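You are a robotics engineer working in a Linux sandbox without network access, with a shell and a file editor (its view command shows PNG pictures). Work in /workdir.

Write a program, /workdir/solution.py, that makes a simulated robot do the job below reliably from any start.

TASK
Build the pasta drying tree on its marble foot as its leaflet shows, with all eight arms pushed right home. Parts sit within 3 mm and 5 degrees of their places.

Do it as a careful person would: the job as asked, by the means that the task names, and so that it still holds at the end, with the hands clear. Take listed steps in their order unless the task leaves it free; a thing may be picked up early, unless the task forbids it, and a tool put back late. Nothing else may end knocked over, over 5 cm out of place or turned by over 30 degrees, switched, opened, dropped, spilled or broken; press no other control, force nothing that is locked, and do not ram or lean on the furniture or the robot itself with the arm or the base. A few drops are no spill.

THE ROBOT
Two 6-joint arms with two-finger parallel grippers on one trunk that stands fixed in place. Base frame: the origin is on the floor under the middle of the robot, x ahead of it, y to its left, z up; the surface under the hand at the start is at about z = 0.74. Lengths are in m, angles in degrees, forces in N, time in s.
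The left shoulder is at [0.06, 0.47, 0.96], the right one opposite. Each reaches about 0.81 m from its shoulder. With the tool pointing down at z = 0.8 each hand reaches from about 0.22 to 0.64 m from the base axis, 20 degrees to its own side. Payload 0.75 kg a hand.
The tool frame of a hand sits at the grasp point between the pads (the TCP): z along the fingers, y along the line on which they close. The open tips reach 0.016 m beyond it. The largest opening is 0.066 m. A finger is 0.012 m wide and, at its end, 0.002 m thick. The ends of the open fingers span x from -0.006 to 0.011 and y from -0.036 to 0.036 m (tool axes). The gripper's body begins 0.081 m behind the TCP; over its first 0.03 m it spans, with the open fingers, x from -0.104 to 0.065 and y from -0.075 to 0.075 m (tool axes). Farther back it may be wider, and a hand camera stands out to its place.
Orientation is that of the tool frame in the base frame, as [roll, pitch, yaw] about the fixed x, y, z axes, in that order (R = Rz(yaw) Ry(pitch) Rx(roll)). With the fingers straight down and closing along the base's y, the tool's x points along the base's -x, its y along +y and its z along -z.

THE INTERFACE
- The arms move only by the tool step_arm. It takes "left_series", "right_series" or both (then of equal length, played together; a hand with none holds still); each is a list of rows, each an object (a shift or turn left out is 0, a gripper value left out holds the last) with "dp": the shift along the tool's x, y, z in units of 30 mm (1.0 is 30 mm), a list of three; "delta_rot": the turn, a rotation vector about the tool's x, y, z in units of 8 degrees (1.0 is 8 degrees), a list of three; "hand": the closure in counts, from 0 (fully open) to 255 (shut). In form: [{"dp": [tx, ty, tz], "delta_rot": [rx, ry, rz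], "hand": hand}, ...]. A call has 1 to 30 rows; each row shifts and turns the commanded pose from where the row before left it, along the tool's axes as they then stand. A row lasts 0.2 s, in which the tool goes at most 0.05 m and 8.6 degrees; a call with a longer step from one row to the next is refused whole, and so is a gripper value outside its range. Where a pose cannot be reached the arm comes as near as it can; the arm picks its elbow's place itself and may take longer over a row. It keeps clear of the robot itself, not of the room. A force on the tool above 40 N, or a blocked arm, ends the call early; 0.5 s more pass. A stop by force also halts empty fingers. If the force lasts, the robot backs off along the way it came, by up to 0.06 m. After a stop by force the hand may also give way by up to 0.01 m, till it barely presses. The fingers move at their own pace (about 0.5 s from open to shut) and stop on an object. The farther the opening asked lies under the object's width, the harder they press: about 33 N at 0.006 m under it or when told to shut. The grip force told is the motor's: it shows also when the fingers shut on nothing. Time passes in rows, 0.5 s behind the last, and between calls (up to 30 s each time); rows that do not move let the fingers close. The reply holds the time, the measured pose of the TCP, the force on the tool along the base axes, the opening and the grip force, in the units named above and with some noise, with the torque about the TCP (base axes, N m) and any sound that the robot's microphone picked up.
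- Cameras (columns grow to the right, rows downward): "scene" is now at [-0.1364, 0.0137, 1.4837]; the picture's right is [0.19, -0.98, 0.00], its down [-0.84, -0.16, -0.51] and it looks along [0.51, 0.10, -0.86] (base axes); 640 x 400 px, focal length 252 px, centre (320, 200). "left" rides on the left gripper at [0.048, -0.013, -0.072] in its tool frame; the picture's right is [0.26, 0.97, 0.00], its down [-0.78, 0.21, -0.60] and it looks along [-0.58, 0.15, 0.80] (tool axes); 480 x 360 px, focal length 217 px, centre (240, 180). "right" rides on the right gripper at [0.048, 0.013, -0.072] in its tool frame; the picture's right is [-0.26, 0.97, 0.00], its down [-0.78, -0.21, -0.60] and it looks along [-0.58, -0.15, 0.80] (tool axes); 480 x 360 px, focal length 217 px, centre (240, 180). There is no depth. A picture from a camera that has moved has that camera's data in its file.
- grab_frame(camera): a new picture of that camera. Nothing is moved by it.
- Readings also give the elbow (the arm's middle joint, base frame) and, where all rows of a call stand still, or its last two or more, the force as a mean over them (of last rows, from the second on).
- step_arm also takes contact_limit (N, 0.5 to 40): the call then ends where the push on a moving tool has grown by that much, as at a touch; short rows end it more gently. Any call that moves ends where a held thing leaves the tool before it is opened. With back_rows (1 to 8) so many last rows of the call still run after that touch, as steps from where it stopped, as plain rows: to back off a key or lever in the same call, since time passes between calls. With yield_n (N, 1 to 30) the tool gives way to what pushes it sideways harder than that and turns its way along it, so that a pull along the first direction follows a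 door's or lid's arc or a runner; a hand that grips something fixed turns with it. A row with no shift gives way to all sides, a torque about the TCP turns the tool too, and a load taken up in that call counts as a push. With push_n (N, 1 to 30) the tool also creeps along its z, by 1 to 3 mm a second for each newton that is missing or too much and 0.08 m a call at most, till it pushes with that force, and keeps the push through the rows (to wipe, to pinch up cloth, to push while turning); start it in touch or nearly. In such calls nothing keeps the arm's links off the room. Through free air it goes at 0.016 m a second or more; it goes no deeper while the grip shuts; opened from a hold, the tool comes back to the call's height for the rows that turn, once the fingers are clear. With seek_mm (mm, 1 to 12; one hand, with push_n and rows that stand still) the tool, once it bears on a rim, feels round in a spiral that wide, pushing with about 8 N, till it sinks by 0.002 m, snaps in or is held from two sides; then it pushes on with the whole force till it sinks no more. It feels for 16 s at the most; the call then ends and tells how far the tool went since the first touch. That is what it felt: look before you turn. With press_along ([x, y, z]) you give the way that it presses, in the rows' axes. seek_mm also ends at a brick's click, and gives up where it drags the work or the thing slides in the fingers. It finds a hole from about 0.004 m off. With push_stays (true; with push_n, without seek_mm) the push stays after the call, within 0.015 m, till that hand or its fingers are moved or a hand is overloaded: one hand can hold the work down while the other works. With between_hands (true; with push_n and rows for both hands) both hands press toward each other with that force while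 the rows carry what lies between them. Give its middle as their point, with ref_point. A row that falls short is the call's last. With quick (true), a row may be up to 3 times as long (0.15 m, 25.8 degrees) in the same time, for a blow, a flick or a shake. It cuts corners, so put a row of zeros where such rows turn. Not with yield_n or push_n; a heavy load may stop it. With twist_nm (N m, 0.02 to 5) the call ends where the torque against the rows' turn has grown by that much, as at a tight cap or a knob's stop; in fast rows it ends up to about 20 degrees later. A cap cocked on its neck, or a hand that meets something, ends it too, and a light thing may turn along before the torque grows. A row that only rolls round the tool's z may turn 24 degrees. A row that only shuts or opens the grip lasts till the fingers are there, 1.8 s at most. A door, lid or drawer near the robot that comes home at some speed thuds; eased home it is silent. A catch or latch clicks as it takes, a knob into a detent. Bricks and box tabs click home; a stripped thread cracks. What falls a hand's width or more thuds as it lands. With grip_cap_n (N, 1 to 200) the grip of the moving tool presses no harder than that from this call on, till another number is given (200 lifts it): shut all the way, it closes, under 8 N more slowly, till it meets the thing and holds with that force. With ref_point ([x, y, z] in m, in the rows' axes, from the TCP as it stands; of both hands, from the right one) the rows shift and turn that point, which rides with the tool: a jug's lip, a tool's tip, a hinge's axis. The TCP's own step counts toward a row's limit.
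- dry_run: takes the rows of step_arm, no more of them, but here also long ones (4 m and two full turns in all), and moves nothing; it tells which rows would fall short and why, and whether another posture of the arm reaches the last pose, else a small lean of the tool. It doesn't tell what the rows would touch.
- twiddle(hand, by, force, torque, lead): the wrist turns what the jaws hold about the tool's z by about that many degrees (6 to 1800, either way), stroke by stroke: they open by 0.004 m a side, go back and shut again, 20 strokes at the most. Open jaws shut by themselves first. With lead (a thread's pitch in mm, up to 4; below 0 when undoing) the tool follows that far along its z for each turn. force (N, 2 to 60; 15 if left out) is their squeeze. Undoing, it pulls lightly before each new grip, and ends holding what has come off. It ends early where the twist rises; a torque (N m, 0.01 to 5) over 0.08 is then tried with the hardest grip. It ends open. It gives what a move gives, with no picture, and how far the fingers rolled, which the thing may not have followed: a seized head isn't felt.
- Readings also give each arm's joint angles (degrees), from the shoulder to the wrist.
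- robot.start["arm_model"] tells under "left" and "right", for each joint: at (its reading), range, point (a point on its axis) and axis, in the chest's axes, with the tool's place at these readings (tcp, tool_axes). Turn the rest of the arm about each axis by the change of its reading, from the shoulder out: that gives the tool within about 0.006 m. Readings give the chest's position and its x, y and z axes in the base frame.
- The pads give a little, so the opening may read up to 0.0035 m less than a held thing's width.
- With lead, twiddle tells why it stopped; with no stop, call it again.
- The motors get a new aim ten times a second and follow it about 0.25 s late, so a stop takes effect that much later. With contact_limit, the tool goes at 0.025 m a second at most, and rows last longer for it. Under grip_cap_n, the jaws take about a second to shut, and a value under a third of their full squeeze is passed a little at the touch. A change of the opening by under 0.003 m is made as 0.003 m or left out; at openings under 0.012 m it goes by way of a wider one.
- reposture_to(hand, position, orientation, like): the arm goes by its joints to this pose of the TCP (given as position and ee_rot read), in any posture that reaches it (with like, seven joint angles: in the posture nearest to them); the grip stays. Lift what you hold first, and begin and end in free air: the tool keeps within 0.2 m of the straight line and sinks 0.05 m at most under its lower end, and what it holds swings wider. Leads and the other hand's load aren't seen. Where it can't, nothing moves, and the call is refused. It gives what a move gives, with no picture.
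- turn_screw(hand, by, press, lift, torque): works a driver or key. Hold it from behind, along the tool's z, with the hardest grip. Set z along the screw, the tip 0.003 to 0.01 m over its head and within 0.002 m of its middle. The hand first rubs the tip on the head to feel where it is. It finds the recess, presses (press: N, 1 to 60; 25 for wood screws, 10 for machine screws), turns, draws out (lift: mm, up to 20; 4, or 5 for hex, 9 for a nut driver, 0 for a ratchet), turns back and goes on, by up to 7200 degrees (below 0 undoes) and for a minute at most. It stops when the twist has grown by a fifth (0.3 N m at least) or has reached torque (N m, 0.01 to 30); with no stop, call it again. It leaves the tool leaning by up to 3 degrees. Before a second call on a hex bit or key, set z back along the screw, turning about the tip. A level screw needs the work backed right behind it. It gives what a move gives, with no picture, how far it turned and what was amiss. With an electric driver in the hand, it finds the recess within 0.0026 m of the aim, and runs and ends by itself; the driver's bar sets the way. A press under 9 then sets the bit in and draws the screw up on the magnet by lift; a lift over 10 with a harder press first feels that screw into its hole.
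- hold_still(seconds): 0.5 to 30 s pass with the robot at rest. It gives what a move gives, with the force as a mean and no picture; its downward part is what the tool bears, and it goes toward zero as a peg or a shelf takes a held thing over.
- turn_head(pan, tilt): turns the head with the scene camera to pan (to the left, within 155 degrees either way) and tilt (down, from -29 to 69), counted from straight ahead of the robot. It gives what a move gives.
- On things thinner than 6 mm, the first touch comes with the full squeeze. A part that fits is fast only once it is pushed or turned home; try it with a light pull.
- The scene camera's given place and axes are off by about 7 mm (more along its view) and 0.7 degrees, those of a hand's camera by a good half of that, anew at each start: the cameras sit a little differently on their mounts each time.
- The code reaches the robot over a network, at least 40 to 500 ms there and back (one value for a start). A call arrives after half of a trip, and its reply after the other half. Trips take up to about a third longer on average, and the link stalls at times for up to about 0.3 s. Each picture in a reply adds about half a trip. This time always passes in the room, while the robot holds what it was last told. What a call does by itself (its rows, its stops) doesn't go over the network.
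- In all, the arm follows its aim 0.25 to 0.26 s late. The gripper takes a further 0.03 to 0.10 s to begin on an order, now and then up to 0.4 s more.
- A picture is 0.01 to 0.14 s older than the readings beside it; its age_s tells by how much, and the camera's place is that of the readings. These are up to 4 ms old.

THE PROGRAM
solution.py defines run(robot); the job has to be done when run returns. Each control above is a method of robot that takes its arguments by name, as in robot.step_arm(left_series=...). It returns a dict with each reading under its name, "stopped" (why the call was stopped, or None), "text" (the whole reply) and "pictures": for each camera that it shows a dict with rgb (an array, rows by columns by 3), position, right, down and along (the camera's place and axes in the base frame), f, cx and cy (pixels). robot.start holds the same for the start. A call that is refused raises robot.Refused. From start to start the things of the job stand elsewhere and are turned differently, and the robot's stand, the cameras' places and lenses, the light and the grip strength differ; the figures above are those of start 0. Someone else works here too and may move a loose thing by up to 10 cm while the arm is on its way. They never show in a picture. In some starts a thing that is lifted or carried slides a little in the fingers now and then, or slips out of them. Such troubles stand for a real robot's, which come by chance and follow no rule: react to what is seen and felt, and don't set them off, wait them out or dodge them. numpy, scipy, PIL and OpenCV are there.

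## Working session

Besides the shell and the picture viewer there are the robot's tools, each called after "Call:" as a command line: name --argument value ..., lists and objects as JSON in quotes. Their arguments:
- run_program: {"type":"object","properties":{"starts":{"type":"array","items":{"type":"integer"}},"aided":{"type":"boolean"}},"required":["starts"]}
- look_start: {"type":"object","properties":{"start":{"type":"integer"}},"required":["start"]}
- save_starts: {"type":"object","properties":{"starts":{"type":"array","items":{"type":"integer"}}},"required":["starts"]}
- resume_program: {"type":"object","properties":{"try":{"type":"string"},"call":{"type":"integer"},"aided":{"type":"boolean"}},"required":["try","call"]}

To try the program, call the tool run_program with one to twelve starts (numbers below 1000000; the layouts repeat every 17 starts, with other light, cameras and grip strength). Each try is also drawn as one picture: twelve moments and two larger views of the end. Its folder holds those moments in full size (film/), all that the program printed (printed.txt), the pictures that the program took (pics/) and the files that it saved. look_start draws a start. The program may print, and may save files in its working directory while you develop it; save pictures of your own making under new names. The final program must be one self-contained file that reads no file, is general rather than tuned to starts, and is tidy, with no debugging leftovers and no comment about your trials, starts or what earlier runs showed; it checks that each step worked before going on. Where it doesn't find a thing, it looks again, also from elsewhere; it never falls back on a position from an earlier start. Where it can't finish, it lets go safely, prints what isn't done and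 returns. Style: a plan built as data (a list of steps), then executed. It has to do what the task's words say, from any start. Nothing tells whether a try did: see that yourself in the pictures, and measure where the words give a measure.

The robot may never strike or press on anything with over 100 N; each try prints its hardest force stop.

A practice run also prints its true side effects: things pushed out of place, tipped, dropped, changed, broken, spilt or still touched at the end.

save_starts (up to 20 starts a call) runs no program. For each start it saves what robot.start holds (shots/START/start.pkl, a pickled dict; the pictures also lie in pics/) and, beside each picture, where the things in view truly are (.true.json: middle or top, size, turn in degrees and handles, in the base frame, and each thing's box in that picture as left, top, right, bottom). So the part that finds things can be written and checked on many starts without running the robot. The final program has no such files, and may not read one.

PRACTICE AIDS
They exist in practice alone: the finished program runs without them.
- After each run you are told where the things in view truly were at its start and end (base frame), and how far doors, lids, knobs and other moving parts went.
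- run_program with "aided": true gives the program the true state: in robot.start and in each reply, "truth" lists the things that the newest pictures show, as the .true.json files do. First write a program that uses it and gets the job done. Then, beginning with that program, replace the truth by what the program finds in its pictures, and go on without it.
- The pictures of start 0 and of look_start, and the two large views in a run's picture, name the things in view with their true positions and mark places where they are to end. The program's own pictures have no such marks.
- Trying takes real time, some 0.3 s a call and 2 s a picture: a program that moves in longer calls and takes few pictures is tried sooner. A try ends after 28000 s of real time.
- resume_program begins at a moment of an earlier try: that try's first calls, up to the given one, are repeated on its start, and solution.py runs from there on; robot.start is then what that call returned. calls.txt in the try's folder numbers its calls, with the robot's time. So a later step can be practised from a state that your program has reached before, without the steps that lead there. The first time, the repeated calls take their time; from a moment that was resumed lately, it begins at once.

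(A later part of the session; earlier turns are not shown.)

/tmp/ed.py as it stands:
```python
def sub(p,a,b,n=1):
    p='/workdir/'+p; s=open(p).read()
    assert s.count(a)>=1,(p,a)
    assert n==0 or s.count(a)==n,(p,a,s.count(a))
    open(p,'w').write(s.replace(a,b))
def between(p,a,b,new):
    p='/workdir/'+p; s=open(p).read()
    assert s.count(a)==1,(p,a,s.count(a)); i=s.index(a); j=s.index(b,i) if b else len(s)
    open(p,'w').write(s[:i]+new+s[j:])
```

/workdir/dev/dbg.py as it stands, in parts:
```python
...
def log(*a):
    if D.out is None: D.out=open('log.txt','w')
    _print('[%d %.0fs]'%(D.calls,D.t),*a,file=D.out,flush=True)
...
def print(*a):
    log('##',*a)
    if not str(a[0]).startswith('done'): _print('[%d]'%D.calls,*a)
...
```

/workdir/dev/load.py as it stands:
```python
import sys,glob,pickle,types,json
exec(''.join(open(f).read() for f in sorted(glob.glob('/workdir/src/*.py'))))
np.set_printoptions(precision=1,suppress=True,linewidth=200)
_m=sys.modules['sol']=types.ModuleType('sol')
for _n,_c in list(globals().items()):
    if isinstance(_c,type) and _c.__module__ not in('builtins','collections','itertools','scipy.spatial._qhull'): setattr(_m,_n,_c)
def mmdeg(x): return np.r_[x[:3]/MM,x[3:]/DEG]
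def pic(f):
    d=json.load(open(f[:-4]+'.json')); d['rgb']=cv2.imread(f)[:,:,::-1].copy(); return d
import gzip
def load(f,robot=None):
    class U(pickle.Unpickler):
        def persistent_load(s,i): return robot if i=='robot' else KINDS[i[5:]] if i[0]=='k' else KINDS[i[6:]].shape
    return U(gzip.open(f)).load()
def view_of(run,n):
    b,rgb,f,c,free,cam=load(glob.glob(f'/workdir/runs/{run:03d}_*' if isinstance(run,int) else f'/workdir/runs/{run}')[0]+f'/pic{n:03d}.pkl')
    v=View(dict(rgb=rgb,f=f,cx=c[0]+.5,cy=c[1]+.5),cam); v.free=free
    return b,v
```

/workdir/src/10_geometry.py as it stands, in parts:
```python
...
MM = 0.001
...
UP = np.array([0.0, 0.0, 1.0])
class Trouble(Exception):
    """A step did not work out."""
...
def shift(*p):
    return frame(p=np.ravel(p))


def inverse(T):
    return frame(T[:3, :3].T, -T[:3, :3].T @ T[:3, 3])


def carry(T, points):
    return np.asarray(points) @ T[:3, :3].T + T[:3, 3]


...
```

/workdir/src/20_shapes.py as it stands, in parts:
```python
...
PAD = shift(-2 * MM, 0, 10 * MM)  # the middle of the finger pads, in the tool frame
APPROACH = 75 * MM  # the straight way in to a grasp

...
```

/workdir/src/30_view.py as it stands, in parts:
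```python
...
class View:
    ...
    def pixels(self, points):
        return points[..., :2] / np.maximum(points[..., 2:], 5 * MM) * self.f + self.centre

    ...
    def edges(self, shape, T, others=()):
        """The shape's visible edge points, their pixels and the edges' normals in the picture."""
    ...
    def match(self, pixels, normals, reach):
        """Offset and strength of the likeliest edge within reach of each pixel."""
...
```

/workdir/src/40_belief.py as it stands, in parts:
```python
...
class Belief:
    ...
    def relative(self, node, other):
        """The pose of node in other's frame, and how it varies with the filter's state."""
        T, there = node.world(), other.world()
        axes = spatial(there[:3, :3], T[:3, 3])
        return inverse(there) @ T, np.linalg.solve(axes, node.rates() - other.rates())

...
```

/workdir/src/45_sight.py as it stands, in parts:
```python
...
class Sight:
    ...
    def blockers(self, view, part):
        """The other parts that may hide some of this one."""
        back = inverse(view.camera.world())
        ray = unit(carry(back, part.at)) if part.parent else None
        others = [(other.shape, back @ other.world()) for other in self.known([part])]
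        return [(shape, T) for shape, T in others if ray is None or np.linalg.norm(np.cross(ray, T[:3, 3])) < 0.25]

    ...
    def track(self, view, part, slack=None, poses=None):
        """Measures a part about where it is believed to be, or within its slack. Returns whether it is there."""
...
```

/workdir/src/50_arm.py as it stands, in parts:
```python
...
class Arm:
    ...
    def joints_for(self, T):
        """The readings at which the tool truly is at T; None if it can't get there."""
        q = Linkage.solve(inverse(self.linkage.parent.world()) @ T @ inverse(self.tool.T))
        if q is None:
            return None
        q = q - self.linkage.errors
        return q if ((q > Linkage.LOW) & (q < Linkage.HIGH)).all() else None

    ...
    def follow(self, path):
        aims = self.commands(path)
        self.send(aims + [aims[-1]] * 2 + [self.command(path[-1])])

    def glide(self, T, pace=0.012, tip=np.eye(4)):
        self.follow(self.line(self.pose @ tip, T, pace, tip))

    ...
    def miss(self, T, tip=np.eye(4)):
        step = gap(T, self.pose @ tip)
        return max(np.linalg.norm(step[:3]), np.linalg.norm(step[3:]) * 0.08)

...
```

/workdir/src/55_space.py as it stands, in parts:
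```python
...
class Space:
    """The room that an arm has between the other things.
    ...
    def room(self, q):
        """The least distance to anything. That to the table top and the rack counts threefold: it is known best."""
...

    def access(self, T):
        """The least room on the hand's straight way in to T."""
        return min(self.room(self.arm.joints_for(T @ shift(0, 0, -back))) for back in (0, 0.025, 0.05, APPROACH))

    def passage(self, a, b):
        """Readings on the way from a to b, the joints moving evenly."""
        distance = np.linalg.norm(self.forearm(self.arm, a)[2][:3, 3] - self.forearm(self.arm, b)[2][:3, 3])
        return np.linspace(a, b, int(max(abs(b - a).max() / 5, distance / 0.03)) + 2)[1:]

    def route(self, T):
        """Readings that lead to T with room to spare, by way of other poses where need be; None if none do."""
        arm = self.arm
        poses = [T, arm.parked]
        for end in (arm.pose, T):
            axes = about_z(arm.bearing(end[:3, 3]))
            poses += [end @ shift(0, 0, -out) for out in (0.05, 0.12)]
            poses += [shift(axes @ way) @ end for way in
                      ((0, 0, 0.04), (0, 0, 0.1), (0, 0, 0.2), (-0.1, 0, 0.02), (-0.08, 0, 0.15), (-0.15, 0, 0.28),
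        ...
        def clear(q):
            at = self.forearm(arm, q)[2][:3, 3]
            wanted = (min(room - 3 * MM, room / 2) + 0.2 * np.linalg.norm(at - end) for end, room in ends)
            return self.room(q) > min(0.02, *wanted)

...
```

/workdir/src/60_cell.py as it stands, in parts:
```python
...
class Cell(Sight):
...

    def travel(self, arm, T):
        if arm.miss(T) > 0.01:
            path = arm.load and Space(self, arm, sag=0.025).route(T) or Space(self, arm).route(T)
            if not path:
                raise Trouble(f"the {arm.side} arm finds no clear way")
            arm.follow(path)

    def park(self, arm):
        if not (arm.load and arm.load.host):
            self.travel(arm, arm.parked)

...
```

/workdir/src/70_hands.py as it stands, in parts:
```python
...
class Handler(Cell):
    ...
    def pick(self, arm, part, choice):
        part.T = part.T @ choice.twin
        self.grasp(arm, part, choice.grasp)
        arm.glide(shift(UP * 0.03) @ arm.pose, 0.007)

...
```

```bash
cd /workdir; python - <<'E'
exec(open('/workdir/tools/ed.py').read())
between('src/55_space.py','    def access(','    def passage(','''    def access(self, T):
        """The least room on the hand's straight way in to T, and above it."""
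        poses = [shift(UP * LIFT) @ T, *(T @ shift(0, 0, -back) for back in (0, 0.025, 0.05, APPROACH))]
        return min(self.room(self.arm.joints_for(pose)) for pose in poses)

''')
sub('src/55_space.py','def route(self, T):','def route(self, T, margin):')
sub('src/55_space.py','''wanted = (min(room - 3 * MM, room / 2) + 0.2 * np.linalg.norm(at - end) for end, room in ends)
            return self.room(q) > min(0.02, *wanted)''','''wanted = (min(room - 3 * MM, room / 2) + 10 * margin * np.linalg.norm(at - end) for end, room in ends)
            return self.room(q) > min(margin, *wanted)''')
between('src/60_cell.py','    def travel(','    def park(','''    def travel(self, arm, T):
        if arm.miss(T) < 0.01:
            return
        for sag, margin in ((0.025, 0.02), (0, 0.02), (0, 0.006))[arm.load is None:]:
            path = Space(self, arm, sag=sag).route(T, margin)
            if path:
                return arm.follow(path)
        raise Trouble(f"the {arm.side} arm finds no clear way")

''')
sub('src/20_shapes.py','APPROACH = 75 * MM  # the straight way in to a grasp','APPROACH, LIFT = 75 * MM, 30 * MM  # the straight ways in to a grasp and up from it')
sub('src/70_hands.py','arm.glide(shift(UP * 0.03) @ arm.pose, 0.007)','arm.glide(shift(UP * LIFT) @ arm.pose, 0.007)')
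E
(python dev/fake.py 15 0 1 3 4 5 6 7 2>&1 | cut -c1-700 > /tmp/a) & (python dev/fake.py 8 9 10 11 12 13 14 16 2>&1 | cut -c1-700 >/tmp/b); wait; cat /tmp/a /tmp/b; tools/exp.sh "MAXFAIL=5" "D.resume='/workdir/runs/017_start2/state0167.pkl'"
```

```text
15 9s calls 309 rows 2826 pics 91 foot [479. -98.] W [380. -30.] | l:teal hub t35 s0.4 | r:foot t25 s0.2 | l:column t35 s0.5 | l:dark hub t25 s0.7 | r:arm 1 t25 s0.7 | r:arm 2 t25 s0.7 | l:spacer t45 s5.8 | l:teal hub t35 s0.6 | r:arm 8 t25 s1.1 | l:finial t35 s0.8
0 8s calls 299 rows 2770 pics 89 foot [434.  22.] W [434.  22.] | l:teal hub t35 s0.7 | l:column t35 s1.1 | l:dark hub t35 s0.8 | r:arm 1 t25 s0.7 | r:arm 2 t25 s0.7 | l:spacer t35 s0.7 | l:teal hub t35 s0.9 | r:arm 8 t25 s0.5 | l:finial t35 s0.6
1 9s calls 310 rows 2846 pics 91 foot [497. -41.] W [460.  30.] | l:teal hub t25 s0.4 | r:foot t25 s0.2 | l:column t25 s0.4 | l:dark hub t35 s0.7 | r:arm 1 t25 s0.7 | l:spacer t25 s0.5 | (in s1.2) | l:teal hub t35 s1.3 | r:arm 8 t29 s0.6 | l:finial t35 s0.8
3 9s calls 329 rows 3150 pics 95 foot [411.  25.] W [360. -10.] | l:spacer t25 s0.6 | l:finial t5 s0.5 | r:foot t25 s0.1 | l:column t35 s0.7 | l:dark hub t15 s0.7 | r:arm 1 t25 s1.1 | r:arm 2 t25 s0.7 | r:arm 3 t25 s0.7 | r:arm 4 t25 s0.7 | l:spacer t25 s0.7 | l:teal hub t35 s0.7 | r:arm 8 t25 s0.6 | l:finial t25 s0.7
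4 9s calls 325 rows 3044 pics 95 foot [485. -86.] W [420. -10.] | l:teal hub t25 s0.7 | l:finial t25 s0.6 | r:foot t25 s0.3 | l:column t35 s0.7 | l:dark hub t35 s0.7 | r:arm 1 t25 s0.7 | l:spacer t35 s0.8 | l:teal hub t35 s0.9 | r:arm 8 t25 s0.6 | l:finial t24 s0.6 | (in s1.1)
5 8s calls 310 rows 2895 pics 91 foot [421.  -3.] W [370.  30.] | l:spacer t25 s0.7 | r:foot t35 s0.5 | l:column t55 s0.9 | l:dark hub t35 s0.8 | r:arm 1 t35 s1.4 | l:spacer t25 s0.6 | l:teal hub t35 s0.9 | r:arm 8 t25 s0.5 | l:finial t15 s1.0
6 8s calls 303 rows 2847 pics 89 foot [385.  21.] W [385.  21.] | l:teal hub t35 s0.8 | l:column t35 s0.6 | l:dark hub t35 s0.5 | r:arm 1 t25 s2.3 | r:arm 2 t35 s1.5 | l:spacer t25 s0.6 | l:teal hub t35 s0.9 | r:arm 8 t25 s0.5 | l:finial t35 s0.7
7 9s calls 325 rows 3038 pics 97 foot [320. -57.] W [320. -57.] | l:spacer t25 s4.6 | l:teal hub t15 s0.4 | l:finial t25 s0.7 | l:column t35 s0.7 | l:dark hub t25 s1.0 | r:arm 1 t29 s0.7 | r:arm 2 t25 s1.5 | r:arm 3 t25 s0.9 | r:arm 4 t25 s0.7 | l:spacer t35 s2.4 | l:teal hub t25 s0.5 | r:arm 8 t25 s0.6 | l:finial t25 s0.6
8 8s calls 324 rows 2997 pics 95 foot [ 385. -126.] W [340. -60.] | l:spacer t25 s0.2 | l:teal hub t25 s0.1 | l:foot t35 s0.3 | l:column t35 s0.6 | l:dark hub t35 s1.0 | r:arm 1 t25 s0.8 | r:arm 2 t25 s0.7 | r:arm 3 t25 s0.7 | l:spacer t35 s0.7 | l:teal hub t35 s0.8 | r:arm 8 t25 s0.5 | l:finial t35 s0.6
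9 8s calls 324 rows 2954 pics 95 foot [ 528. -201.] W [410. -10.] | l:column t55 s2.0 | l:teal hub t15 s0.1 | r:foot t25 s0.4 | l:column t25 s0.3 | l:dark hub t25 s0.2 | r:arm 1 t25 s0.7 | r:arm 2 t25 s0.7 | l:spacer t35 s0.7 | l:teal hub t35 s1.5 | r:arm 8 t25 s0.6 | l:finial t35 s5.9
10 8s calls 300 rows 2683 pics 91 foot [592.  84.] W [490.  60.] | l:dark hub t35 s0.6 | l:foot t35 s1.8 | l:column t35 s0.6 | l:dark hub t35 s0.7 | l:spacer t35 s0.6 | l:teal hub t35 s0.4 | r:arm 6 t29 s0.5 | r:arm 7 t38 s2.2 | r:arm 8 t38 s1.6 | l:finial t35 s0.7
11 8s calls 312 rows 2873 pics 91 foot [411. -83.] W [380. -30.] | l:teal hub t35 s0.7 | r:foot t35 s0.6 | l:column t25 s0.1 | l:dark hub t35 s0.5 | r:arm 1 t25 s0.8 | r:arm 2 t25 s0.7 | l:spacer t35 s0.8 | l:teal hub t35 s0.6 | r:arm 8 t25 s0.5 | l:finial t25 s0.6
12 10s calls 376 rows 3367 pics 111 foot [ 461. -118.] W [340. -60.] | l:dark hub t25 s0.4 | l:spacer t25 s0.6 | l:teal hub t35 s0.4 | l:finial t25 s0.5 | l:teal hub t35 s0.7 | l:finial t5 s0.2 | r:foot t35 s0.6 | l:column t35 s0.7 | l:dark hub t25 s0.7 | r:arm 1 t25 s1.9 | r:arm 2 t25 s1.0 | r:arm 3 t25 s0.7 | r:arm 4 t25 s0.7 | l:spacer t35 s0.6 | l:teal hub t35 s0.7 | r:arm 8 t25 s0.6 | l:finial t35 s0.8
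13 7s calls 305 rows 2697 pics 93 foot [442.  49.] W [442.  49.] | l:spacer t35 s1.0 | l:finial t25 s0.6 | l:column t35 s0.6 | l:dark hub t35 s1.0 | r:arm 1 t35 s1.2 | l:spacer t15 s0.0 | l:teal hub t35 s0.7 | r:arm 8 t25 s0.4 | l:finial t25 s0.7
14 9s calls 330 rows 2965 pics 99 foot [543.  49.] W [480.  50.] | l:spacer t35 s1.3 | l:teal hub t25 s1.4 | l:finial t25 s5.3 | l:foot t35 s0.4 | l:column t35 s0.7 | l:dark hub t35 s0.6 | r:arm 1 t35 s3.4 | r:arm 2 t35 s2.4 | r:arm 3 t25 s1.1 | r:arm 4 t25 s0.5 | l:spacer t35 s0.7 | l:teal hub t35 s1.0 | r:arm 8 t25 s0.4 | l:finial t35 s0.8
16 8s calls 328 rows 3093 pics 95 foot [446.  30.] W [420. -10.] | l:spacer t35 s1.3 | l:teal hub t35 s1.4 | r:foot t35 s0.4 | l:column t35 s0.6 | l:dark hub t35 s0.7 | r:arm 1 t25 s0.7 | r:arm 2 t25 s0.7 | l:spacer t25 s0.6 | l:teal hub t25 s0.7 | r:arm 8 t25 s2.6 | l:finial t25 s0.6
```

Call:
resume_program --try "017_start2" --call 167 --aided true

```text
start 2: the program ran to its end; ended at 947 s after 296 calls; force stops 0; side effects: none; picture: runs/018_start2/film.png
truly, at the start (base frame, m): marble foot middle [0.437, 0.084, 0.76], turned -116.0 degrees; tall column middle [0.584, 0.178, 0.812], turned -52.0 degrees; dark hub middle [0.422, 0.321, 0.765], turned 42.0 degrees; short spacer middle [0.498, 0.39, 0.767], turned -93.0 degrees; teal hub middle [0.546, 0.29, 0.765], turned 43.0 degrees; ball finial middle [0.4, 0.226, 0.766], turned 70.0 degrees; drying arm middle [0.352, -0.114, 0.761], turned 0.0 degrees; drying arm middle [0.386, -0.123, 0.761], turned 0.0 degrees; drying arm middle [0.419, -0.133, 0.761], turned 0.0 degrees; drying arm middle [0.453, -0.142, 0.761], turned 0.0 degrees; drying arm middle [0.487, -0.152, 0.761], turned 0.0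 degrees; drying arm middle [0.521, -0.161, 0.761], turned 0.0 degrees; drying arm middle [0.554, -0.171, 0.761], turned 0.0 degrees; drying arm middle [0.588, -0.18, 0.761], turned 0.0 degrees; arm rest middle [0.47, -0.147, 0.75], turned -106.0 degrees
truly, at the end (base frame, m): marble foot middle [0.438, 0.087, 0.76], turned -123.0 degrees; tall column middle [0.437, 0.087, 0.838], turned 56.0 degrees; dark hub middle [0.437, 0.087, 0.921], turned -126.0 degrees; short spacer middle [0.438, 0.087, 0.959], turned -127.0 degrees; teal hub middle [0.437, 0.087, 0.997], turned 53.0 degrees; ball finial middle [0.397, 0.439, 0.766], turned -89.0 degrees; drying arm middle [0.45, 0.007, 0.919], turned 103.0 degrees; drying arm middle [0.518, 0.099, 0.919], turned -171.0 degrees; drying arm middle [0.424, 0.168, 0.919], turned -80.0 degrees; drying arm middle [0.357, 0.074, 0.919], turned 9.0 degrees; drying arm middle [0.389, 0.022, 0.995], turned 88.0 degrees; drying arm middle [0.52, -0.161, 0.761], turned -123.0 degrees; drying arm middle [0.553, -0.171, 0.761], turned -123.0 degrees; drying arm middle [0.587, -0.18, 0.761], turned -123.0 degrees
[319] trouble (push arm 4 of 4 home in the dark hub): the arm 5 does not go into its fit
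[345] trouble (put the spacer on the dark hub): the spacer was not seen where it should be
[373] trouble (put the spacer on the dark hub): the spacer does not go into its fit
[445] trouble (push arm 1 of 4 home in the teal hub): the arm 6 is not quite home
[458] trouble (push arm 1 of 4 home in the teal hub): the arm 6 is not quite home
[463] not done: push arm 1 of 4 home in the teal hub
[463] calls 463 pics 56 cpu 21
```

```bash
cd /workdir; cut -c1-200 runs/018_start2/log.txt | sed 's/  */ /g' | sed -n '1,175p'
```

```text
[170 357s] pic 1 left
[170 357s] track dark hub OK 0.83/269 [ 3.2 0.7 1.9 0.2 -0.5 0.3]
[170 357s] track column OK 1.00/67 [-0. -0.6 -0.2 -0.1 0. 0. ]
[170 357s] truth foot [437, 84, 760] y-116 t0 | column [437, 84, 838] y65 t0 | dark hub [437, 84, 921] y-116 t0
[172 361s] settle left 2 [-0.8 -0.6 0.2 0.1 -0.1 -0. ]
[174 364s] GRASPED left dark hub w 55.6 tilt 40 [ 0.2 0. 0.4 0. 0.2 -0. ] q [-51. 18. 101. 34. 29. -57.]
[175 370s] TURNED -67 -65.8 F [-7.3 3.3 -2.7] [431. 88.5 740. ]
[176 371s] TURNED 2 2.3 F [-5.2 3.3 -2.9] [431. 88.5 740. ]
[179 378s] pic 2 right
[179 378s] track arm 7 OK 0.86/162 [-1. 3.1 1.5 -0.5 2.9 0.2]
[180 381s] settle right 1 [ 2.3 -0.3 -0.1 0.2 0.1 -0.4]
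[181 381s] pic 3 right
[181 381s] track arm 7 OK 0.87/164 [ 0.3 0.3 -0.3 -0. 0.1 -0.1]
[183 385s] settle right 2 [ 0.6 0. -0.6 -0.1 0. -0.4]
[185 389s] GRASPED right arm 7 w 8.8 tilt 34 [ 1.6 0. 0.1 -0. 0.1 -0. ] q [ 40. 28. 121. 84. 20. -108.]
[188 398s] pic 4 right
[188 398s] track arm 7 OK 0.99/76 0.99/76 [ 2.3 2.2 -2.1 2. -2.2 0.3]
[188 398s] track dark hub OK 0.75/36 0.81/36 [ 0.7 0.1 2. 0.1 -0.2 -0.1]
[188 398s] track foot OK 0.81/36 [-1. -0.9 -0.2 -0. 0.1 -0.2]
[189 401s] settle right 1 [-1.2 0.2 -1.3 -0.3 -0. 0.2]
[190 401s] pic 5 left
[190 401s] track dark hub OK 0.72/225 0.79/225 [ 0.7 -0.6 0.8 0.8 -0.6 2.3]
[190 401s] track arm 7 OK 0.65/20 0.65/20 [ 0.4 -0.1 -1.4 -0.7 0.7 -0.2]
[191 403s] settle right 1 [-0.3 1.1 -0.2 -0.2 -0.1 0.2]
[192 403s] pic 6 right
[192 403s] track arm 7 OK 0.98/96 0.97/96 [ 0.5 0.2 -0.3 0.2 -0.2 -0.1]
[192 403s] track dark hub OK 0.92/50 [-0.3 1.4 0.4 -0. -0.1 0.1]
[192 403s] track foot OK 0.90/41 [ 0.1 -0. 0.2 0.1 -0. 0. ]
[195 409s] settle right 3 [-0.1 0.1 -0.4 -0. -0. -0.1]
[196 410s] push right [-1.5 -0.7 -1.4 -0.1 0.3 -0.2] F [-12.1 -17.8 -1.3] other [ 2.7 3.4 -0.4] dq10 [2 0 2 0 2 4] [-1 1 -1 1 1 -1] off [ 0.3 -1.1 21.9]
[197 413s] rock right [ 0.1 0.9 0.3 -0.1 0. 0.2] F [ 4. 6.2 -5.6] other [-2.3 -2.7 0.2] dq10 [ 0 1 -3 3 2 -4] [-1 -1 -1 1 1 -1] off [-0.7 -0.4 16.1]
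[198 415s] push right [ 0.1 0.5 0.5 0.1 -0. 0.1] F [ -9.7 -14. -1.6] other [-0.1 -0.2 0.2] dq10 [ 0 0 0 2 -2 -2] [-1 1 -1 1 1 -1] off [-0.3 -0.1 10.2]
[199 417s] push right [-0.9 0.1 -0.8 -0.1 0.2 -0. ] F [-12.7 -18.8 -1.7] other [ 1.8 2.2 -0.3] dq10 [1 0 0 1 1 0] [-1 1 -1 1 1 -1] off [ 0. -0.9 -0. ]
[200 420s] rock right [-0.7 0. -1. -0.1 0.2 -0. ] F [ 1.2 2.5 -6.9] other [-0. 0.1 -0.1] dq10 [ 0 1 -1 2 3 -1] [-1 -1 -1 1 1 -1] off [-0. -0.7 0. ]
[200 420s] PRESSED arm 7 [-0. -0.7 0. 0.3 -0.4 0. ]
[204 425s] pic 7 right
[204 425s] track dark hub OK 0.85/110 [-0.1 0. -0.3 0.3 -0.1 0. ]
[204 425s] track arm 7 OK 0.96/136 [-0.8 0.1 2.8 2.2 -1.9 -0.6]
[204 425s] PROUD arm 7 1.2 [-2.8 -0.6 0.3 0.6 2.9 -0.1] foot [436, 84, 760] y-176 t0 | column [436, 84, 839] y3 t0 | dark hub [436, 84, 924] y-178 t1 | d22
[204 425s] ## done: push arm 1 of 4 home in the dark hub
[211 446s] pic 8 left
[211 446s] track dark hub OK 0.89/237 [ 2.1 1.2 0.4 0.2 -0.6 2.9]
[211 446s] track column OK 1.00/62 [ 0.2 -0.2 -0. -0. -0. 0.2]
[211 446s] truth foot [436, 84, 760] y-176 t0 | column [436, 84, 838] y3 t0 | dark hub [436, 84, 921] y-178 t0 | d22
[212 448s] settle left 1 [-0.7 -0.5 -0. 0. 0.2 0.1]
[214 452s] GRASPED left dark hub w 55.7 tilt 40 [-0.8 0. 0.9 0.1 -0.2 -0. ] q [-58. 25. 89. 42. 53. -88.]
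[215 459s] TURNED -92 -90.6 F [ 0. -0.6 -1.6] [431.2 88.1 740. ]
[216 460s] TURNED 2 2.1 F [ 4.9 -3.8 -0.6] [431.2 88.1 740. ]
[218 465s] pic 9 right
[218 465s] track arm 8 OK 0.92/164 [-0.5 -0.4 2.1 1.8 0.4 0.1]
[219 468s] settle right 1 [ 0.6 1.6 1.1 0.1 -0.1 0.2]
[220 468s] pic 10 right
[220 468s] track arm 8 OK 0.92/164 [-0.1 -0.2 0.6 -0.1 -0.3 0.1]
[223 473s] settle right 3 [ 0.3 0.6 0.5 0. 0. -0.4]
[225 477s] GRASPED right arm 8 w 8.8 tilt 24 [-0.4 -0. 0.4 -0. -0.1 -0. ] q [ 39. 30. 111. 38. 23. -64.]
[228 484s] pic 11 right
[228 484s] track arm 8 OK 1.00/97 0.98/98 [ 0.9 0.4 -2.1 1.3 -1. -0.1]
[228 484s] track dark hub OK 0.59/37 0.62/39 [-0.3 0.7 0. 0.2 0.1 0.1]
[228 484s] track foot OK 0.79/47 0.74/46 [-0.1 -0.3 -0.2 -0.1 -0. 0. ]
[229 486s] settle right 1 [-1.7 0.1 -1.2 -0. 0.3 0.3]
[230 486s] pic 12 left
[230 486s] track dark hub OK 0.83/202 0.84/203 [ 0.6 0.4 0.6 0.5 -0.4 2.8]
[230 486s] track arm 8 NO 0.53/19 0.53/19 [357.4 7. 940.6]
[231 489s] settle right 1 [-0.7 0.9 -0.5 -0.2 0. 0.2]
[232 489s] pic 13 right
[232 489s] track arm 8 OK 0.96/97 1.00/97 [ 0.3 0.3 -0.1 0.4 -0.3 0. ]
[232 489s] track dark hub OK 0.83/69 [ 0.2 0.4 0.4 0.1 -0. 0.1]
[232 489s] track foot OK 0.85/46 [-0.6 0.2 -0. 0. 0. 0.4]
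[234 493s] settle right 2 [-0.6 0. -0.1 -0.1 0.1 0.2]
[235 495s] push right [-1.3 -1.6 -1.5 -0.3 0.3 0.1] F [-14. -19.4 -2.2] other [ 2.2 2.4 -0.2] dq10 [-1 -1 2 2 3 -2] [-1 1 -1 0 1 -1] off [ 0.4 -0.4 21.4]
[236 498s] rock right [-0.2 -0.3 1.2 -0.1 0.1 -0.1] F [-3.5 -4.1 -7.7] other [-0.8 -1. 0.5] dq10 [ 0 -1 -2 0 4 1] [-1 -1 -1 1 1 -1] off [-1.1 -0.7 18.4]
[237 500s] push right [-0.4 -0.1 0.6 0.1 0.1 0. ] F [-11.3 -16.2 -2.3] other [-0.2 -0.4 0.3] dq10 [ 0 -1 0 2 1 -1] [-1 1 -1 1 1 -1] off [ 0.1 -1. 11.8]
[238 502s] push right [-0.7 -0.5 -0.3 -0.1 0.3 0. ] F [-13. -20. -3.2] other [0.7 0.8 0. ] dq10 [ 0 0 0 2 3 -1] [-1 1 -1 1 1 -1] off [ 0.5 -1. -0.5]
[239 505s] rock right [-0.4 -0.5 0.1 -0.1 0.1 -0.3] F [-3.8 -4. -9. ] other [ 0.4 0.1 -0. ] dq10 [ 1 0 0 -2 2 5] [-1 -1 -1 1 1 -1] off [ 0.3 -1.4 -0.4]
[239 505s] PRESSED arm 8 [ 0.3 -1.4 -0.4 0.6 -0.1 0. ]
[243 510s] pic 14 right
[243 510s] track dark hub OK 0.88/141 [-0.1 0.6 0.1 0.2 -0.1 0.1]
[243 510s] track arm 8 OK 0.96/136 [-1. 0.7 2.6 2.2 -1.7 -0.9]
[243 510s] PROUD arm 8 0.8 [-2.6 -1.2 -0.1 0.8 2.7 -0.1] foot [435, 86, 760] y98 t0 | column [436, 86, 839] y-83 t0 | dark hub [436, 86, 924] y96 t0 | d21 | d22
[243 510s] ## done: push arm 2 of 4 home in the dark hub
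[250 530s] pic 15 left
[250 530s] track dark hub OK 0.90/216 [ 1.3 0.5 0.1 -0. -0.7 2.5]
[250 530s] track column OK 1.00/62 [ 0.4 -0.4 -0. -0.1 -0.1 0.1]
[250 530s] truth foot [435, 86, 760] y98 t0 | column [435, 86, 838] y-83 t0 | dark hub [435, 86, 921] y97 t0 | d23 | d22
[251 532s] settle left 1 [ 0.9 0.4 -0.7 0.4 -0.1 0.1]
[253 536s] GRASPED left dark hub w 55.7 tilt 40 [ 0.1 0. 0.3 0.1 -0. -0.1] q [-58. 27. 86. 42. 56. -91.]
[255 544s] TURNED -96 -95.3 F [2. 0.7 0.8] [430.9 88.6 740. ]
[256 545s] TURNED 2 2.5 F [-5.5 4.1 -4.3] [430.9 88.6 740. ]
[258 550s] pic 16 right
[258 550s] track arm 4 OK 0.90/164 [-1.2 0.1 1.3 1.6 0.8 0.1]
[259 553s] settle right 1 [ 0. 0.1 1.1 -0.2 -0.2 -0.2]
[260 553s] pic 17 right
[260 553s] track arm 4 OK 0.88/164 [-0.1 -0.1 0.8 0. 0.1 -0.1]
[262 556s] settle right 2 [ 0.8 -0.7 -0.1 -0. -0.2 -0.3]
[264 560s] GRASPED right arm 4 w 8.8 tilt 24 [ 0.1 -0. 1. -0. -0.1 -0. ] q [ 35. 33. 106. 36. 27. -66.]
[267 567s] pic 18 right
[267 567s] track arm 4 OK 0.98/93 0.98/93 [ 0.8 0.2 -1.8 1.2 -1. -0.1]
[267 567s] track dark hub OK 0.74/34 0.76/34 [-0.2 0.4 -0.2 0.3 0.1 0. ]
[267 567s] track foot OK 0.96/46 [-0. -0.6 0.1 -0. -0. 0. ]
[268 570s] settle right 1 [-0.8 -0.9 -0.6 -0.2 0.1 -0.2]
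[269 570s] pic 19 left
[269 570s] track dark hub OK 0.81/197 0.86/199 [ 0.5 0.7 0.7 0.6 -0.5 2.8]
[269 570s] track arm 4 OK 0.68/19 0.68/19 [-0.7 -0.4 -0.1 -0.1 0. -0. ]
[270 572s] settle right 1 [ 0.1 -1. -1. -0.2 0.1 -0. ]
[271 572s] pic 20 right
[271 572s] track arm 4 OK 1.00/95 1.00/95 [ 0.5 0.5 -0.1 0.4 -0.3 0. ]
[271 572s] track dark hub OK 0.86/59 [-0.2 0.6 0.2 0.1 -0.1 0.1]
[271 572s] track foot OK 0.90/48 [-0.5 0. 0. -0. 0. 0.4]
[274 578s] settle right 3 [-0.3 0.7 -0.2 0. -0.1 0.2]
[275 580s] push right [-1.4 -0.8 -1.6 -0.1 0.1 -0. ] F [-14.2 -21.3 -2.4] other [ 3.1 3. -0.5] dq10 [ 1 -1 4 1 -2 1] [-1 1 -1 1 1 -1] off [ 0.5 -1.8 21.9]
[276 583s] rock right [ 0.5 0.5 0.5 0.1 0. -0. ] F [-1.1 0.3 -8.3] other [-2.2 -2.1 0.2] dq10 [ 0 1 -2 1 1 -1] [-1 -1 -1 1 1 -1] off [-0.8 -0.6 16.6]
[277 584s] push right [-0.4 -0.2 -0.5 -0. 0.1 0.1] F [-11.8 -15. -1.1] other [-0.1 0. -0. ] dq10 [ 0 0 1 1 0 -2] [-1 1 -1 1 1 -1] off [-0. -0.5 11.7]
[278 586s] push right [-0.7 -0.3 -1.2 -0.2 0.2 0.1] F [-14.2 -19.1 -2.8] other [ 1.2 1.5 -0.1] dq10 [ 0 1 0 2 2 -1] [-1 1 -1 1 1 -1] off [ 0.2 -0.8 -0.2]
[279 589s] rock right [-0.3 -0.1 -1.8 -0.2 0.5 -0.1] F [-4.8 -5.8 -9.1] other [ 0.3 0.3 -0. ] dq10 [-1 2 -3 4 5 -2] [-1 -1 -1 1 1 -1] off [ 0.5 -0.9 -0.1]
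[279 589s] PRESSED arm 4 [ 0.5 -0.9 -0.1 0.4 -0.6 -0.2]
[283 594s] pic 21 right
[283 594s] track dark hub OK 0.86/132 [-0.2 0.8 0.5 0.3 -0.1 0.2]
[283 594s] track arm 4 OK 0.92/136 [-0.7 0.5 2.1 2.2 -1.6 -0.6]
[283 594s] PROUD arm 4 0.7 [-2.1 -0.8 -0.1 0.6 2.7 -0.1] foot [435, 86, 760] y7 t0 | column [435, 86, 839] y-174 t0 | dark hub [435, 86, 923] y6 t1 | d21 | d22 | d22
[283 594s] ## done: push arm 3 of 4 home in the dark hub
[290 614s] pic 22 left
[290 614s] track dark hub OK 0.87/218 [ 1.3 0.6 0.3 -0.1 -0.8 2.6]
[290 614s] track column OK 1.00/64 [ 0.4 -0.6 -0. -0.2 -0.1 -0. ]
[290 614s] truth foot [435, 86, 760] y7 t0 | column [435, 86, 838] y-174 t0 | dark hub [435, 86, 921] y6 t0 | d22 | d21 | d22
[291 617s] settle left 1 [-1.1 -0.4 -0.2 0.1 0.2 -0.1]
[293 620s] GRASPED left dark hub w 55.7 tilt 40 [1.1 0. 0.4 0. 0. 0. ] q [-58. 26. 87. 42. 56. -91.]
[295 628s] TURNED -96 -94.7 F [ 1.7 0.9 -1.2] [431.5 89.6 740. ]
[296 630s] TURNED 2 2.7 F [ 4.6 -2.1 -1.3] [431.5 89.6 740. ]
[298 634s] pic 23 right
[298 634s] track arm 5 OK 0.91/164 [-0.3 0.2 0.6 0.3 0.5 -0. ]
[299 637s] settle right 1 [ 0.5 -0.2 1. -0. 0.1 -0.3]
[300 637s] pic 24 right
[300 637s] track arm 5 OK 0.88/164 [-0.3 -0. 0.1 0. 0.2 0. ]
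[301 639s] settle right 1 [ 0.2 -0.3 0.7 -0. -0.1 -0.4]
[303 642s] GRASPED right arm 5 w 8.8 tilt 24 [-0. 0. 0.6 0. 0.1 0. ] q [ 32. 36. 100. 34. 31. -67.]
[306 650s] pic 25 right
[306 650s] track arm 5 OK 0.96/97 0.96/98 [ 0.9 0.3 -1.6 1.2 -0.9 -0.2]
[306 650s] track dark hub OK 0.79/42 0.81/42 [ 0.3 -0.2 0.3 0.2 0. 0.1]
[306 650s] track foot OK 0.83/47 [-0.6 -1.1 -0.2 -0. 0. 0.3]
[307 652s] settle right 1 [-0.7 1. -2.2 -0.1 0.2 0.2]
[308 652s] pic 26 left
[308 652s] track dark hub OK 0.84/197 0.85/197 [ 0.5 0.4 0.8 0.9 -0.5 3.2]
[308 652s] track arm 5 NO 0.50/20 0.50/20 [359.9 7.1 939.8]
[310 657s] settle right 2 [-0. -0.2 -0.9 -0.1 0.1 0. ]
[311 657s] pic 27 right
[311 657s] track arm 5 OK 0.98/97 0.96/98 [ 0.4 0.4 -0.3 0.5 -0.4 0.1]
[311 657s] track dark hub OK 0.92/64 [-0.2 0.5 0.2 0.2 0. -0. ]
[311 657s] track foot OK 0.85/47 [-0.3 0.2 0. 0. -0. 0.1]
[315 664s] settle right 4 [-0.3 0.2 -0.5 0.1 0.2 -0.1]
[316 665s] push right [-1.2 -1.1 -1.4 -0.3 0.3 -0.1] F [-13.4 -18.7 -0.9] other [ 2.6 2.6 -0.3] dq10 [1 0 1 0 4 2] [-1 1 -1 -1 1 -1] off [ 0.3 -1.4 21.3]
[317 668s] rock right [-1.5 -0.6 -2.7 -0.5 0.3 0.1] F [-5.4 -4.9 -8.5] other [0.1 0.1 0.2] dq10 [ 1 2 -1 0 4 -1] [-1 -1 -1 1 1 -1] off [ 1.5 -1.7 21.2]
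[319 671s] ## trouble (push arm 4 of 4 home in the dark hub): the arm 5 does not go into its fit
[321 673s] pic 28 right
[321 673s] track arm 5 OK 0.97/97 0.97/98 [ 0.1 -0. -0.1 0. -0. -0.1]
[321 673s] track dark hub OK 0.90/40 [-0. 0.2 0.2 0. -0.1 0.1]
[321 673s] track foot OK 0.79/47 0.81/47 [-0.2 -0.1 -0.1 0. 0. -0. ]
[322 676s] settle right 1 [-0.7 0. -0.8 -0.2 0.2 -0.1]
[323 676s] pic 29 left
[323 676s] track dark hub OK 0.84/198 0.85/198 [ 0. -0.4 -0. -0.9 0. 0.1]
[323 676s] track arm 5 NO 0.48/23 0.48/23 [364.7 3.5 939.7]
[324 679s] settle right 1 [-0. 0.1 -0.2 -0. 0.1 0. ]
[325 679s] pic 30 right
[325 679s] track arm 5 OK 0.98/97 0.97/97 [ 0.1 0.1 0.1 0.3 -0.2 -0. ]
[325 679s] track dark hub OK 0.90/71 [ 0.1 0.1 0.3 0.1 -0. -0. ]
[325 679s] track foot OK 0.83/47 [ 0.2 -0. 0. 0. -0. -0. ]
[328 684s] settle right 3 [ 0.5 0.5 0.2 0.2 -0.1 -0.1]
[329 686s] push right [-0.4 0. 0.3 0.2 -0.1 0.2] F [-10.8 -15.6 -4. ] other [0. 0. 0.] dq10 [-1 -2 4 2 -5 -3] [-1 1 -1 1 1 -1] off [-0.5 0.5 16.2]
[330 687s] push right [-0. 0.7 -0.1 -0.3 -0. 0.2] F [-11.8 -17.2 -3.3] other [0. 0. 0.] dq10 [ 1 2 -4 -1 4 -1] [-1 1 -1 1 1 -1] off [-0.7 0.3 9.5]
[331 690s] push right [-0.1 -0.2 -0.4 -0.1 0.2 0.1] F [-14.7 -20.7 -2.4] other [2.1 2.2 0.1] dq10 [-1 1 -2 2 4 -2] [-1 1 -1 1 1 -1] off [-0.5 0.1 -0.7]
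[332 692s] rock right [-0.1 -0.4 -1.4 -0.3 0.2 0. ] F [ 0.1 0.8 -7.8] other [ 0. -0.1 0.1] dq10 [ 0 2 -3 1 4 -1] [-1 -1 -1 1 1 -1] off [ 0.3 -0.1 -0.6]
[332 692s] PRESSED arm 5 [ 0.3 -0.1 -0.6 0.2 -0.5 0. ]
[336 698s] pic 31 right
[336 698s] track dark hub OK 0.82/132 [-0.4 0.2 -0.4 0.1 0.1 0. ]
[336 698s] track arm 5 OK 0.94/136 [-0.2 -0.1 2.3 2. -1.5 0.1]
[336 698s] PROUD arm 5 0.6 [-2.3 -0.1 0.1 -0.1 2.5 -0.1] foot [436, 86, 760] y-82 t0 | column [436, 86, 839] y97 t0 | dark hub [436, 86, 923] y-84 t0 | d22 | d22 | d21 | d22
```

```bash
cd /workdir; cat > tools/crop.py <<'E'
import sys,cv2,numpy as np,glob
# crop.py run x0 y0 w h scale cols n...   (coordinates in the 2x overlay)
r=glob.glob('/workdir/runs/%s*'%sys.argv[1])[0]; x,y,w,h=map(int,sys.argv[2:6]); sc=float(sys.argv[6]); cols=int(sys.argv[7]); ims=[]
for n in sys.argv[8:]:
    im=cv2.resize(cv2.imread(r+'/fit%03d.jpg'%int(n))[y:y+h,x:x+w],None,fx=sc,fy=sc,interpolation=cv2.INTER_CUBIC if sc>1 else cv2.INTER_AREA); cv2.putText(im,n,(4,16),0,0.6,(0,255,255),2); ims.append(im)
while len(ims)%cols: ims.append(ims[0]*0)
cv2.imwrite('/tmp/m.png',np.vstack([np.hstack(ims[i:i+cols]) for i in range(0,len(ims),cols)]))
E
python tools/crop.py 018 380 180 200 200 2 4 5 12 26 29 6 13 27 30
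```

```text
(no output)
```

View /tmp/m.png

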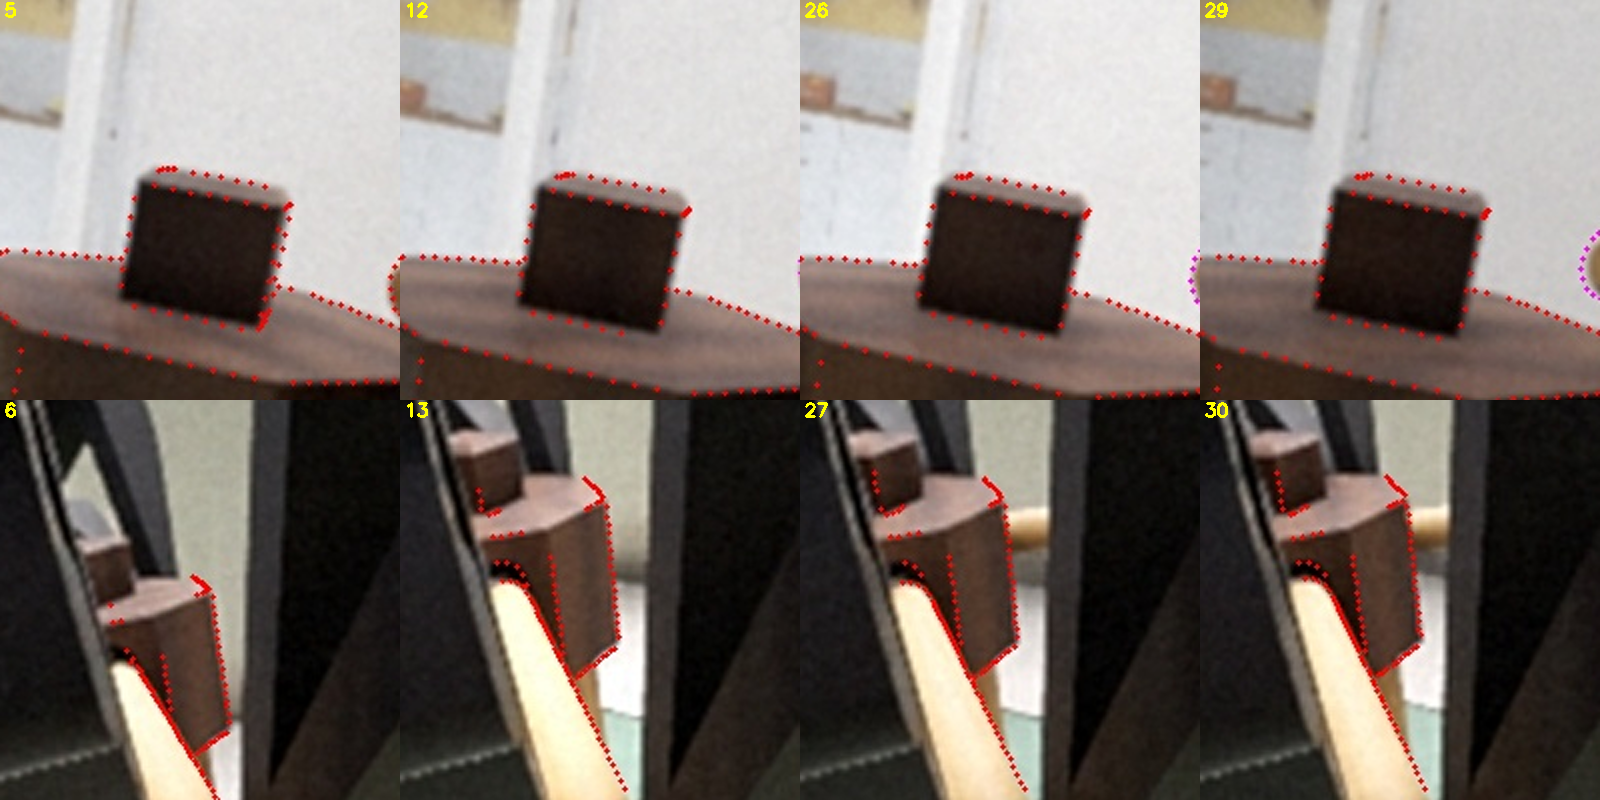

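View /workdir/runs/018_start2/fit026.jpg

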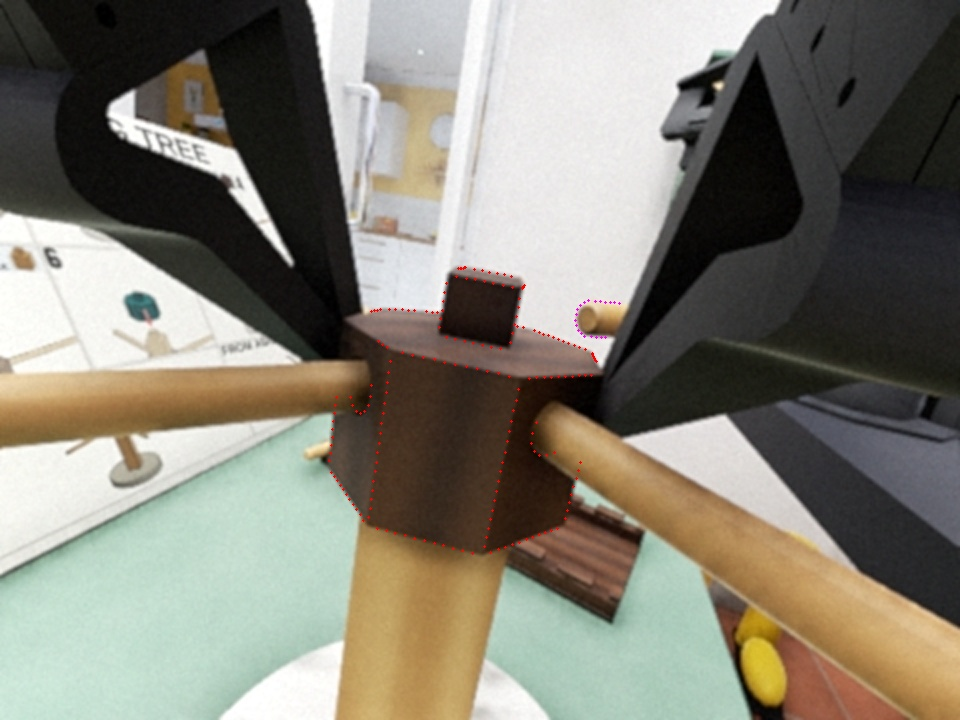

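```bash
cd /workdir; cat > /tmp/t.py <<'E'
exec(open('/workdir/dev/load.py').read())
def profile(v,part,T,b,mode):
    # mean outward offset (mm and px) of the long silhouette edges
    pts,px,n=v.edges(part.shape,T,b.blockers(v,part))
    loc=carry(inverse(T),pts); ok=abs(loc[:,2])<0.07
    axis=v.pixels(carry(T,loc*[0,0,1])); n=n*np.sign(((px-axis)*n).sum(1))[:,None]
    img=v.rgb.astype(np.float32)
    v.tones=cv2.GaussianBlur({'log':np.log(img+40)*100,'gam':img*0.6,'lin':(img/255)**2.2*150}[mode],(0,0),0.7)
    off,st=v.match(px,n,3); ok&=st>4
    side=np.sign(np.cross(loc[:,:2],inverse(T)[:2,3]))
    mm=off*pts[:,2]/v.f/MM
    return np.mean([np.median(mm[ok&(side==s)]) for s in(1,-1)]),np.mean([np.median(off[ok&(side==s)]) for s in(1,-1)]),np.median(pts[:,2])/MM
for n,name in ((2,'arm 7'),(3,'arm 7'),(9,'arm 8'),(10,'arm 8'),(16,'arm 4'),(17,'arm 4'),(24,'arm 5'),(7,'arm 7'),(14,'arm 8'),(26,'arm 5'),(29,'arm 5'),(11,'arm 8')):
    b,v=view_of(18,n); part=b.parts[name]
    T=b.belief.relative(part,v.camera)[0]
    if n not in (26,29,11):
        b.track(v,part); T=b.belief.relative(part,v.camera)[0]
    print(n,[np.round(profile(v,part,T,b,m),2).tolist() for m in('log','gam','lin')])
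E
python /tmp/t.py 2>&1 | grep -v -i warn
```

```text
  side=np.sign(np.cross(loc[:,:2],inverse(T)[:2,3]))
2 [[0.11, 0.13, 172.96], [-0.04, -0.05, 172.96], [-0.23, -0.31, 172.96]]
3 [[-0.0, -0.01, 145.61], [-0.08, -0.16, 145.61], [-0.2, -0.35, 145.61]]
9 [[0.04, 0.05, 171.23], [-0.04, -0.04, 171.23], [-0.17, -0.23, 171.23]]
10 [[0.05, 0.08, 143.51], [-0.01, -0.01, 143.51], [-0.12, -0.18, 143.51]]
16 [[0.11, 0.12, 170.96], [0.03, 0.04, 170.96], [-0.09, -0.12, 170.96]]
17 [[0.11, 0.15, 144.9], [0.05, 0.07, 144.9], [-0.1, -0.14, 144.9]]
24 [[0.04, 0.05, 145.28], [-0.0, -0.01, 145.28], [-0.11, -0.2, 145.28]]
7 [[0.13, 0.17, 175.42], [0.02, 0.02, 175.42], [-0.15, -0.19, 175.42]]
14 [[0.09, 0.11, 173.89], [0.01, 0.01, 173.89], [-0.11, -0.15, 173.89]]
26 [[-0.76, -1.33, 122.94], [-0.59, -1.03, 122.94], [-0.41, -0.72, 122.94]]
29 [[-0.59, -1.0, 125.37], [-0.45, -0.77, 125.37], [-0.29, -0.5, 125.37]]
11 [[-0.03, -0.0, 82.55], [0.01, 0.08, 82.55], [0.03, 0.15, 82.55]]
```

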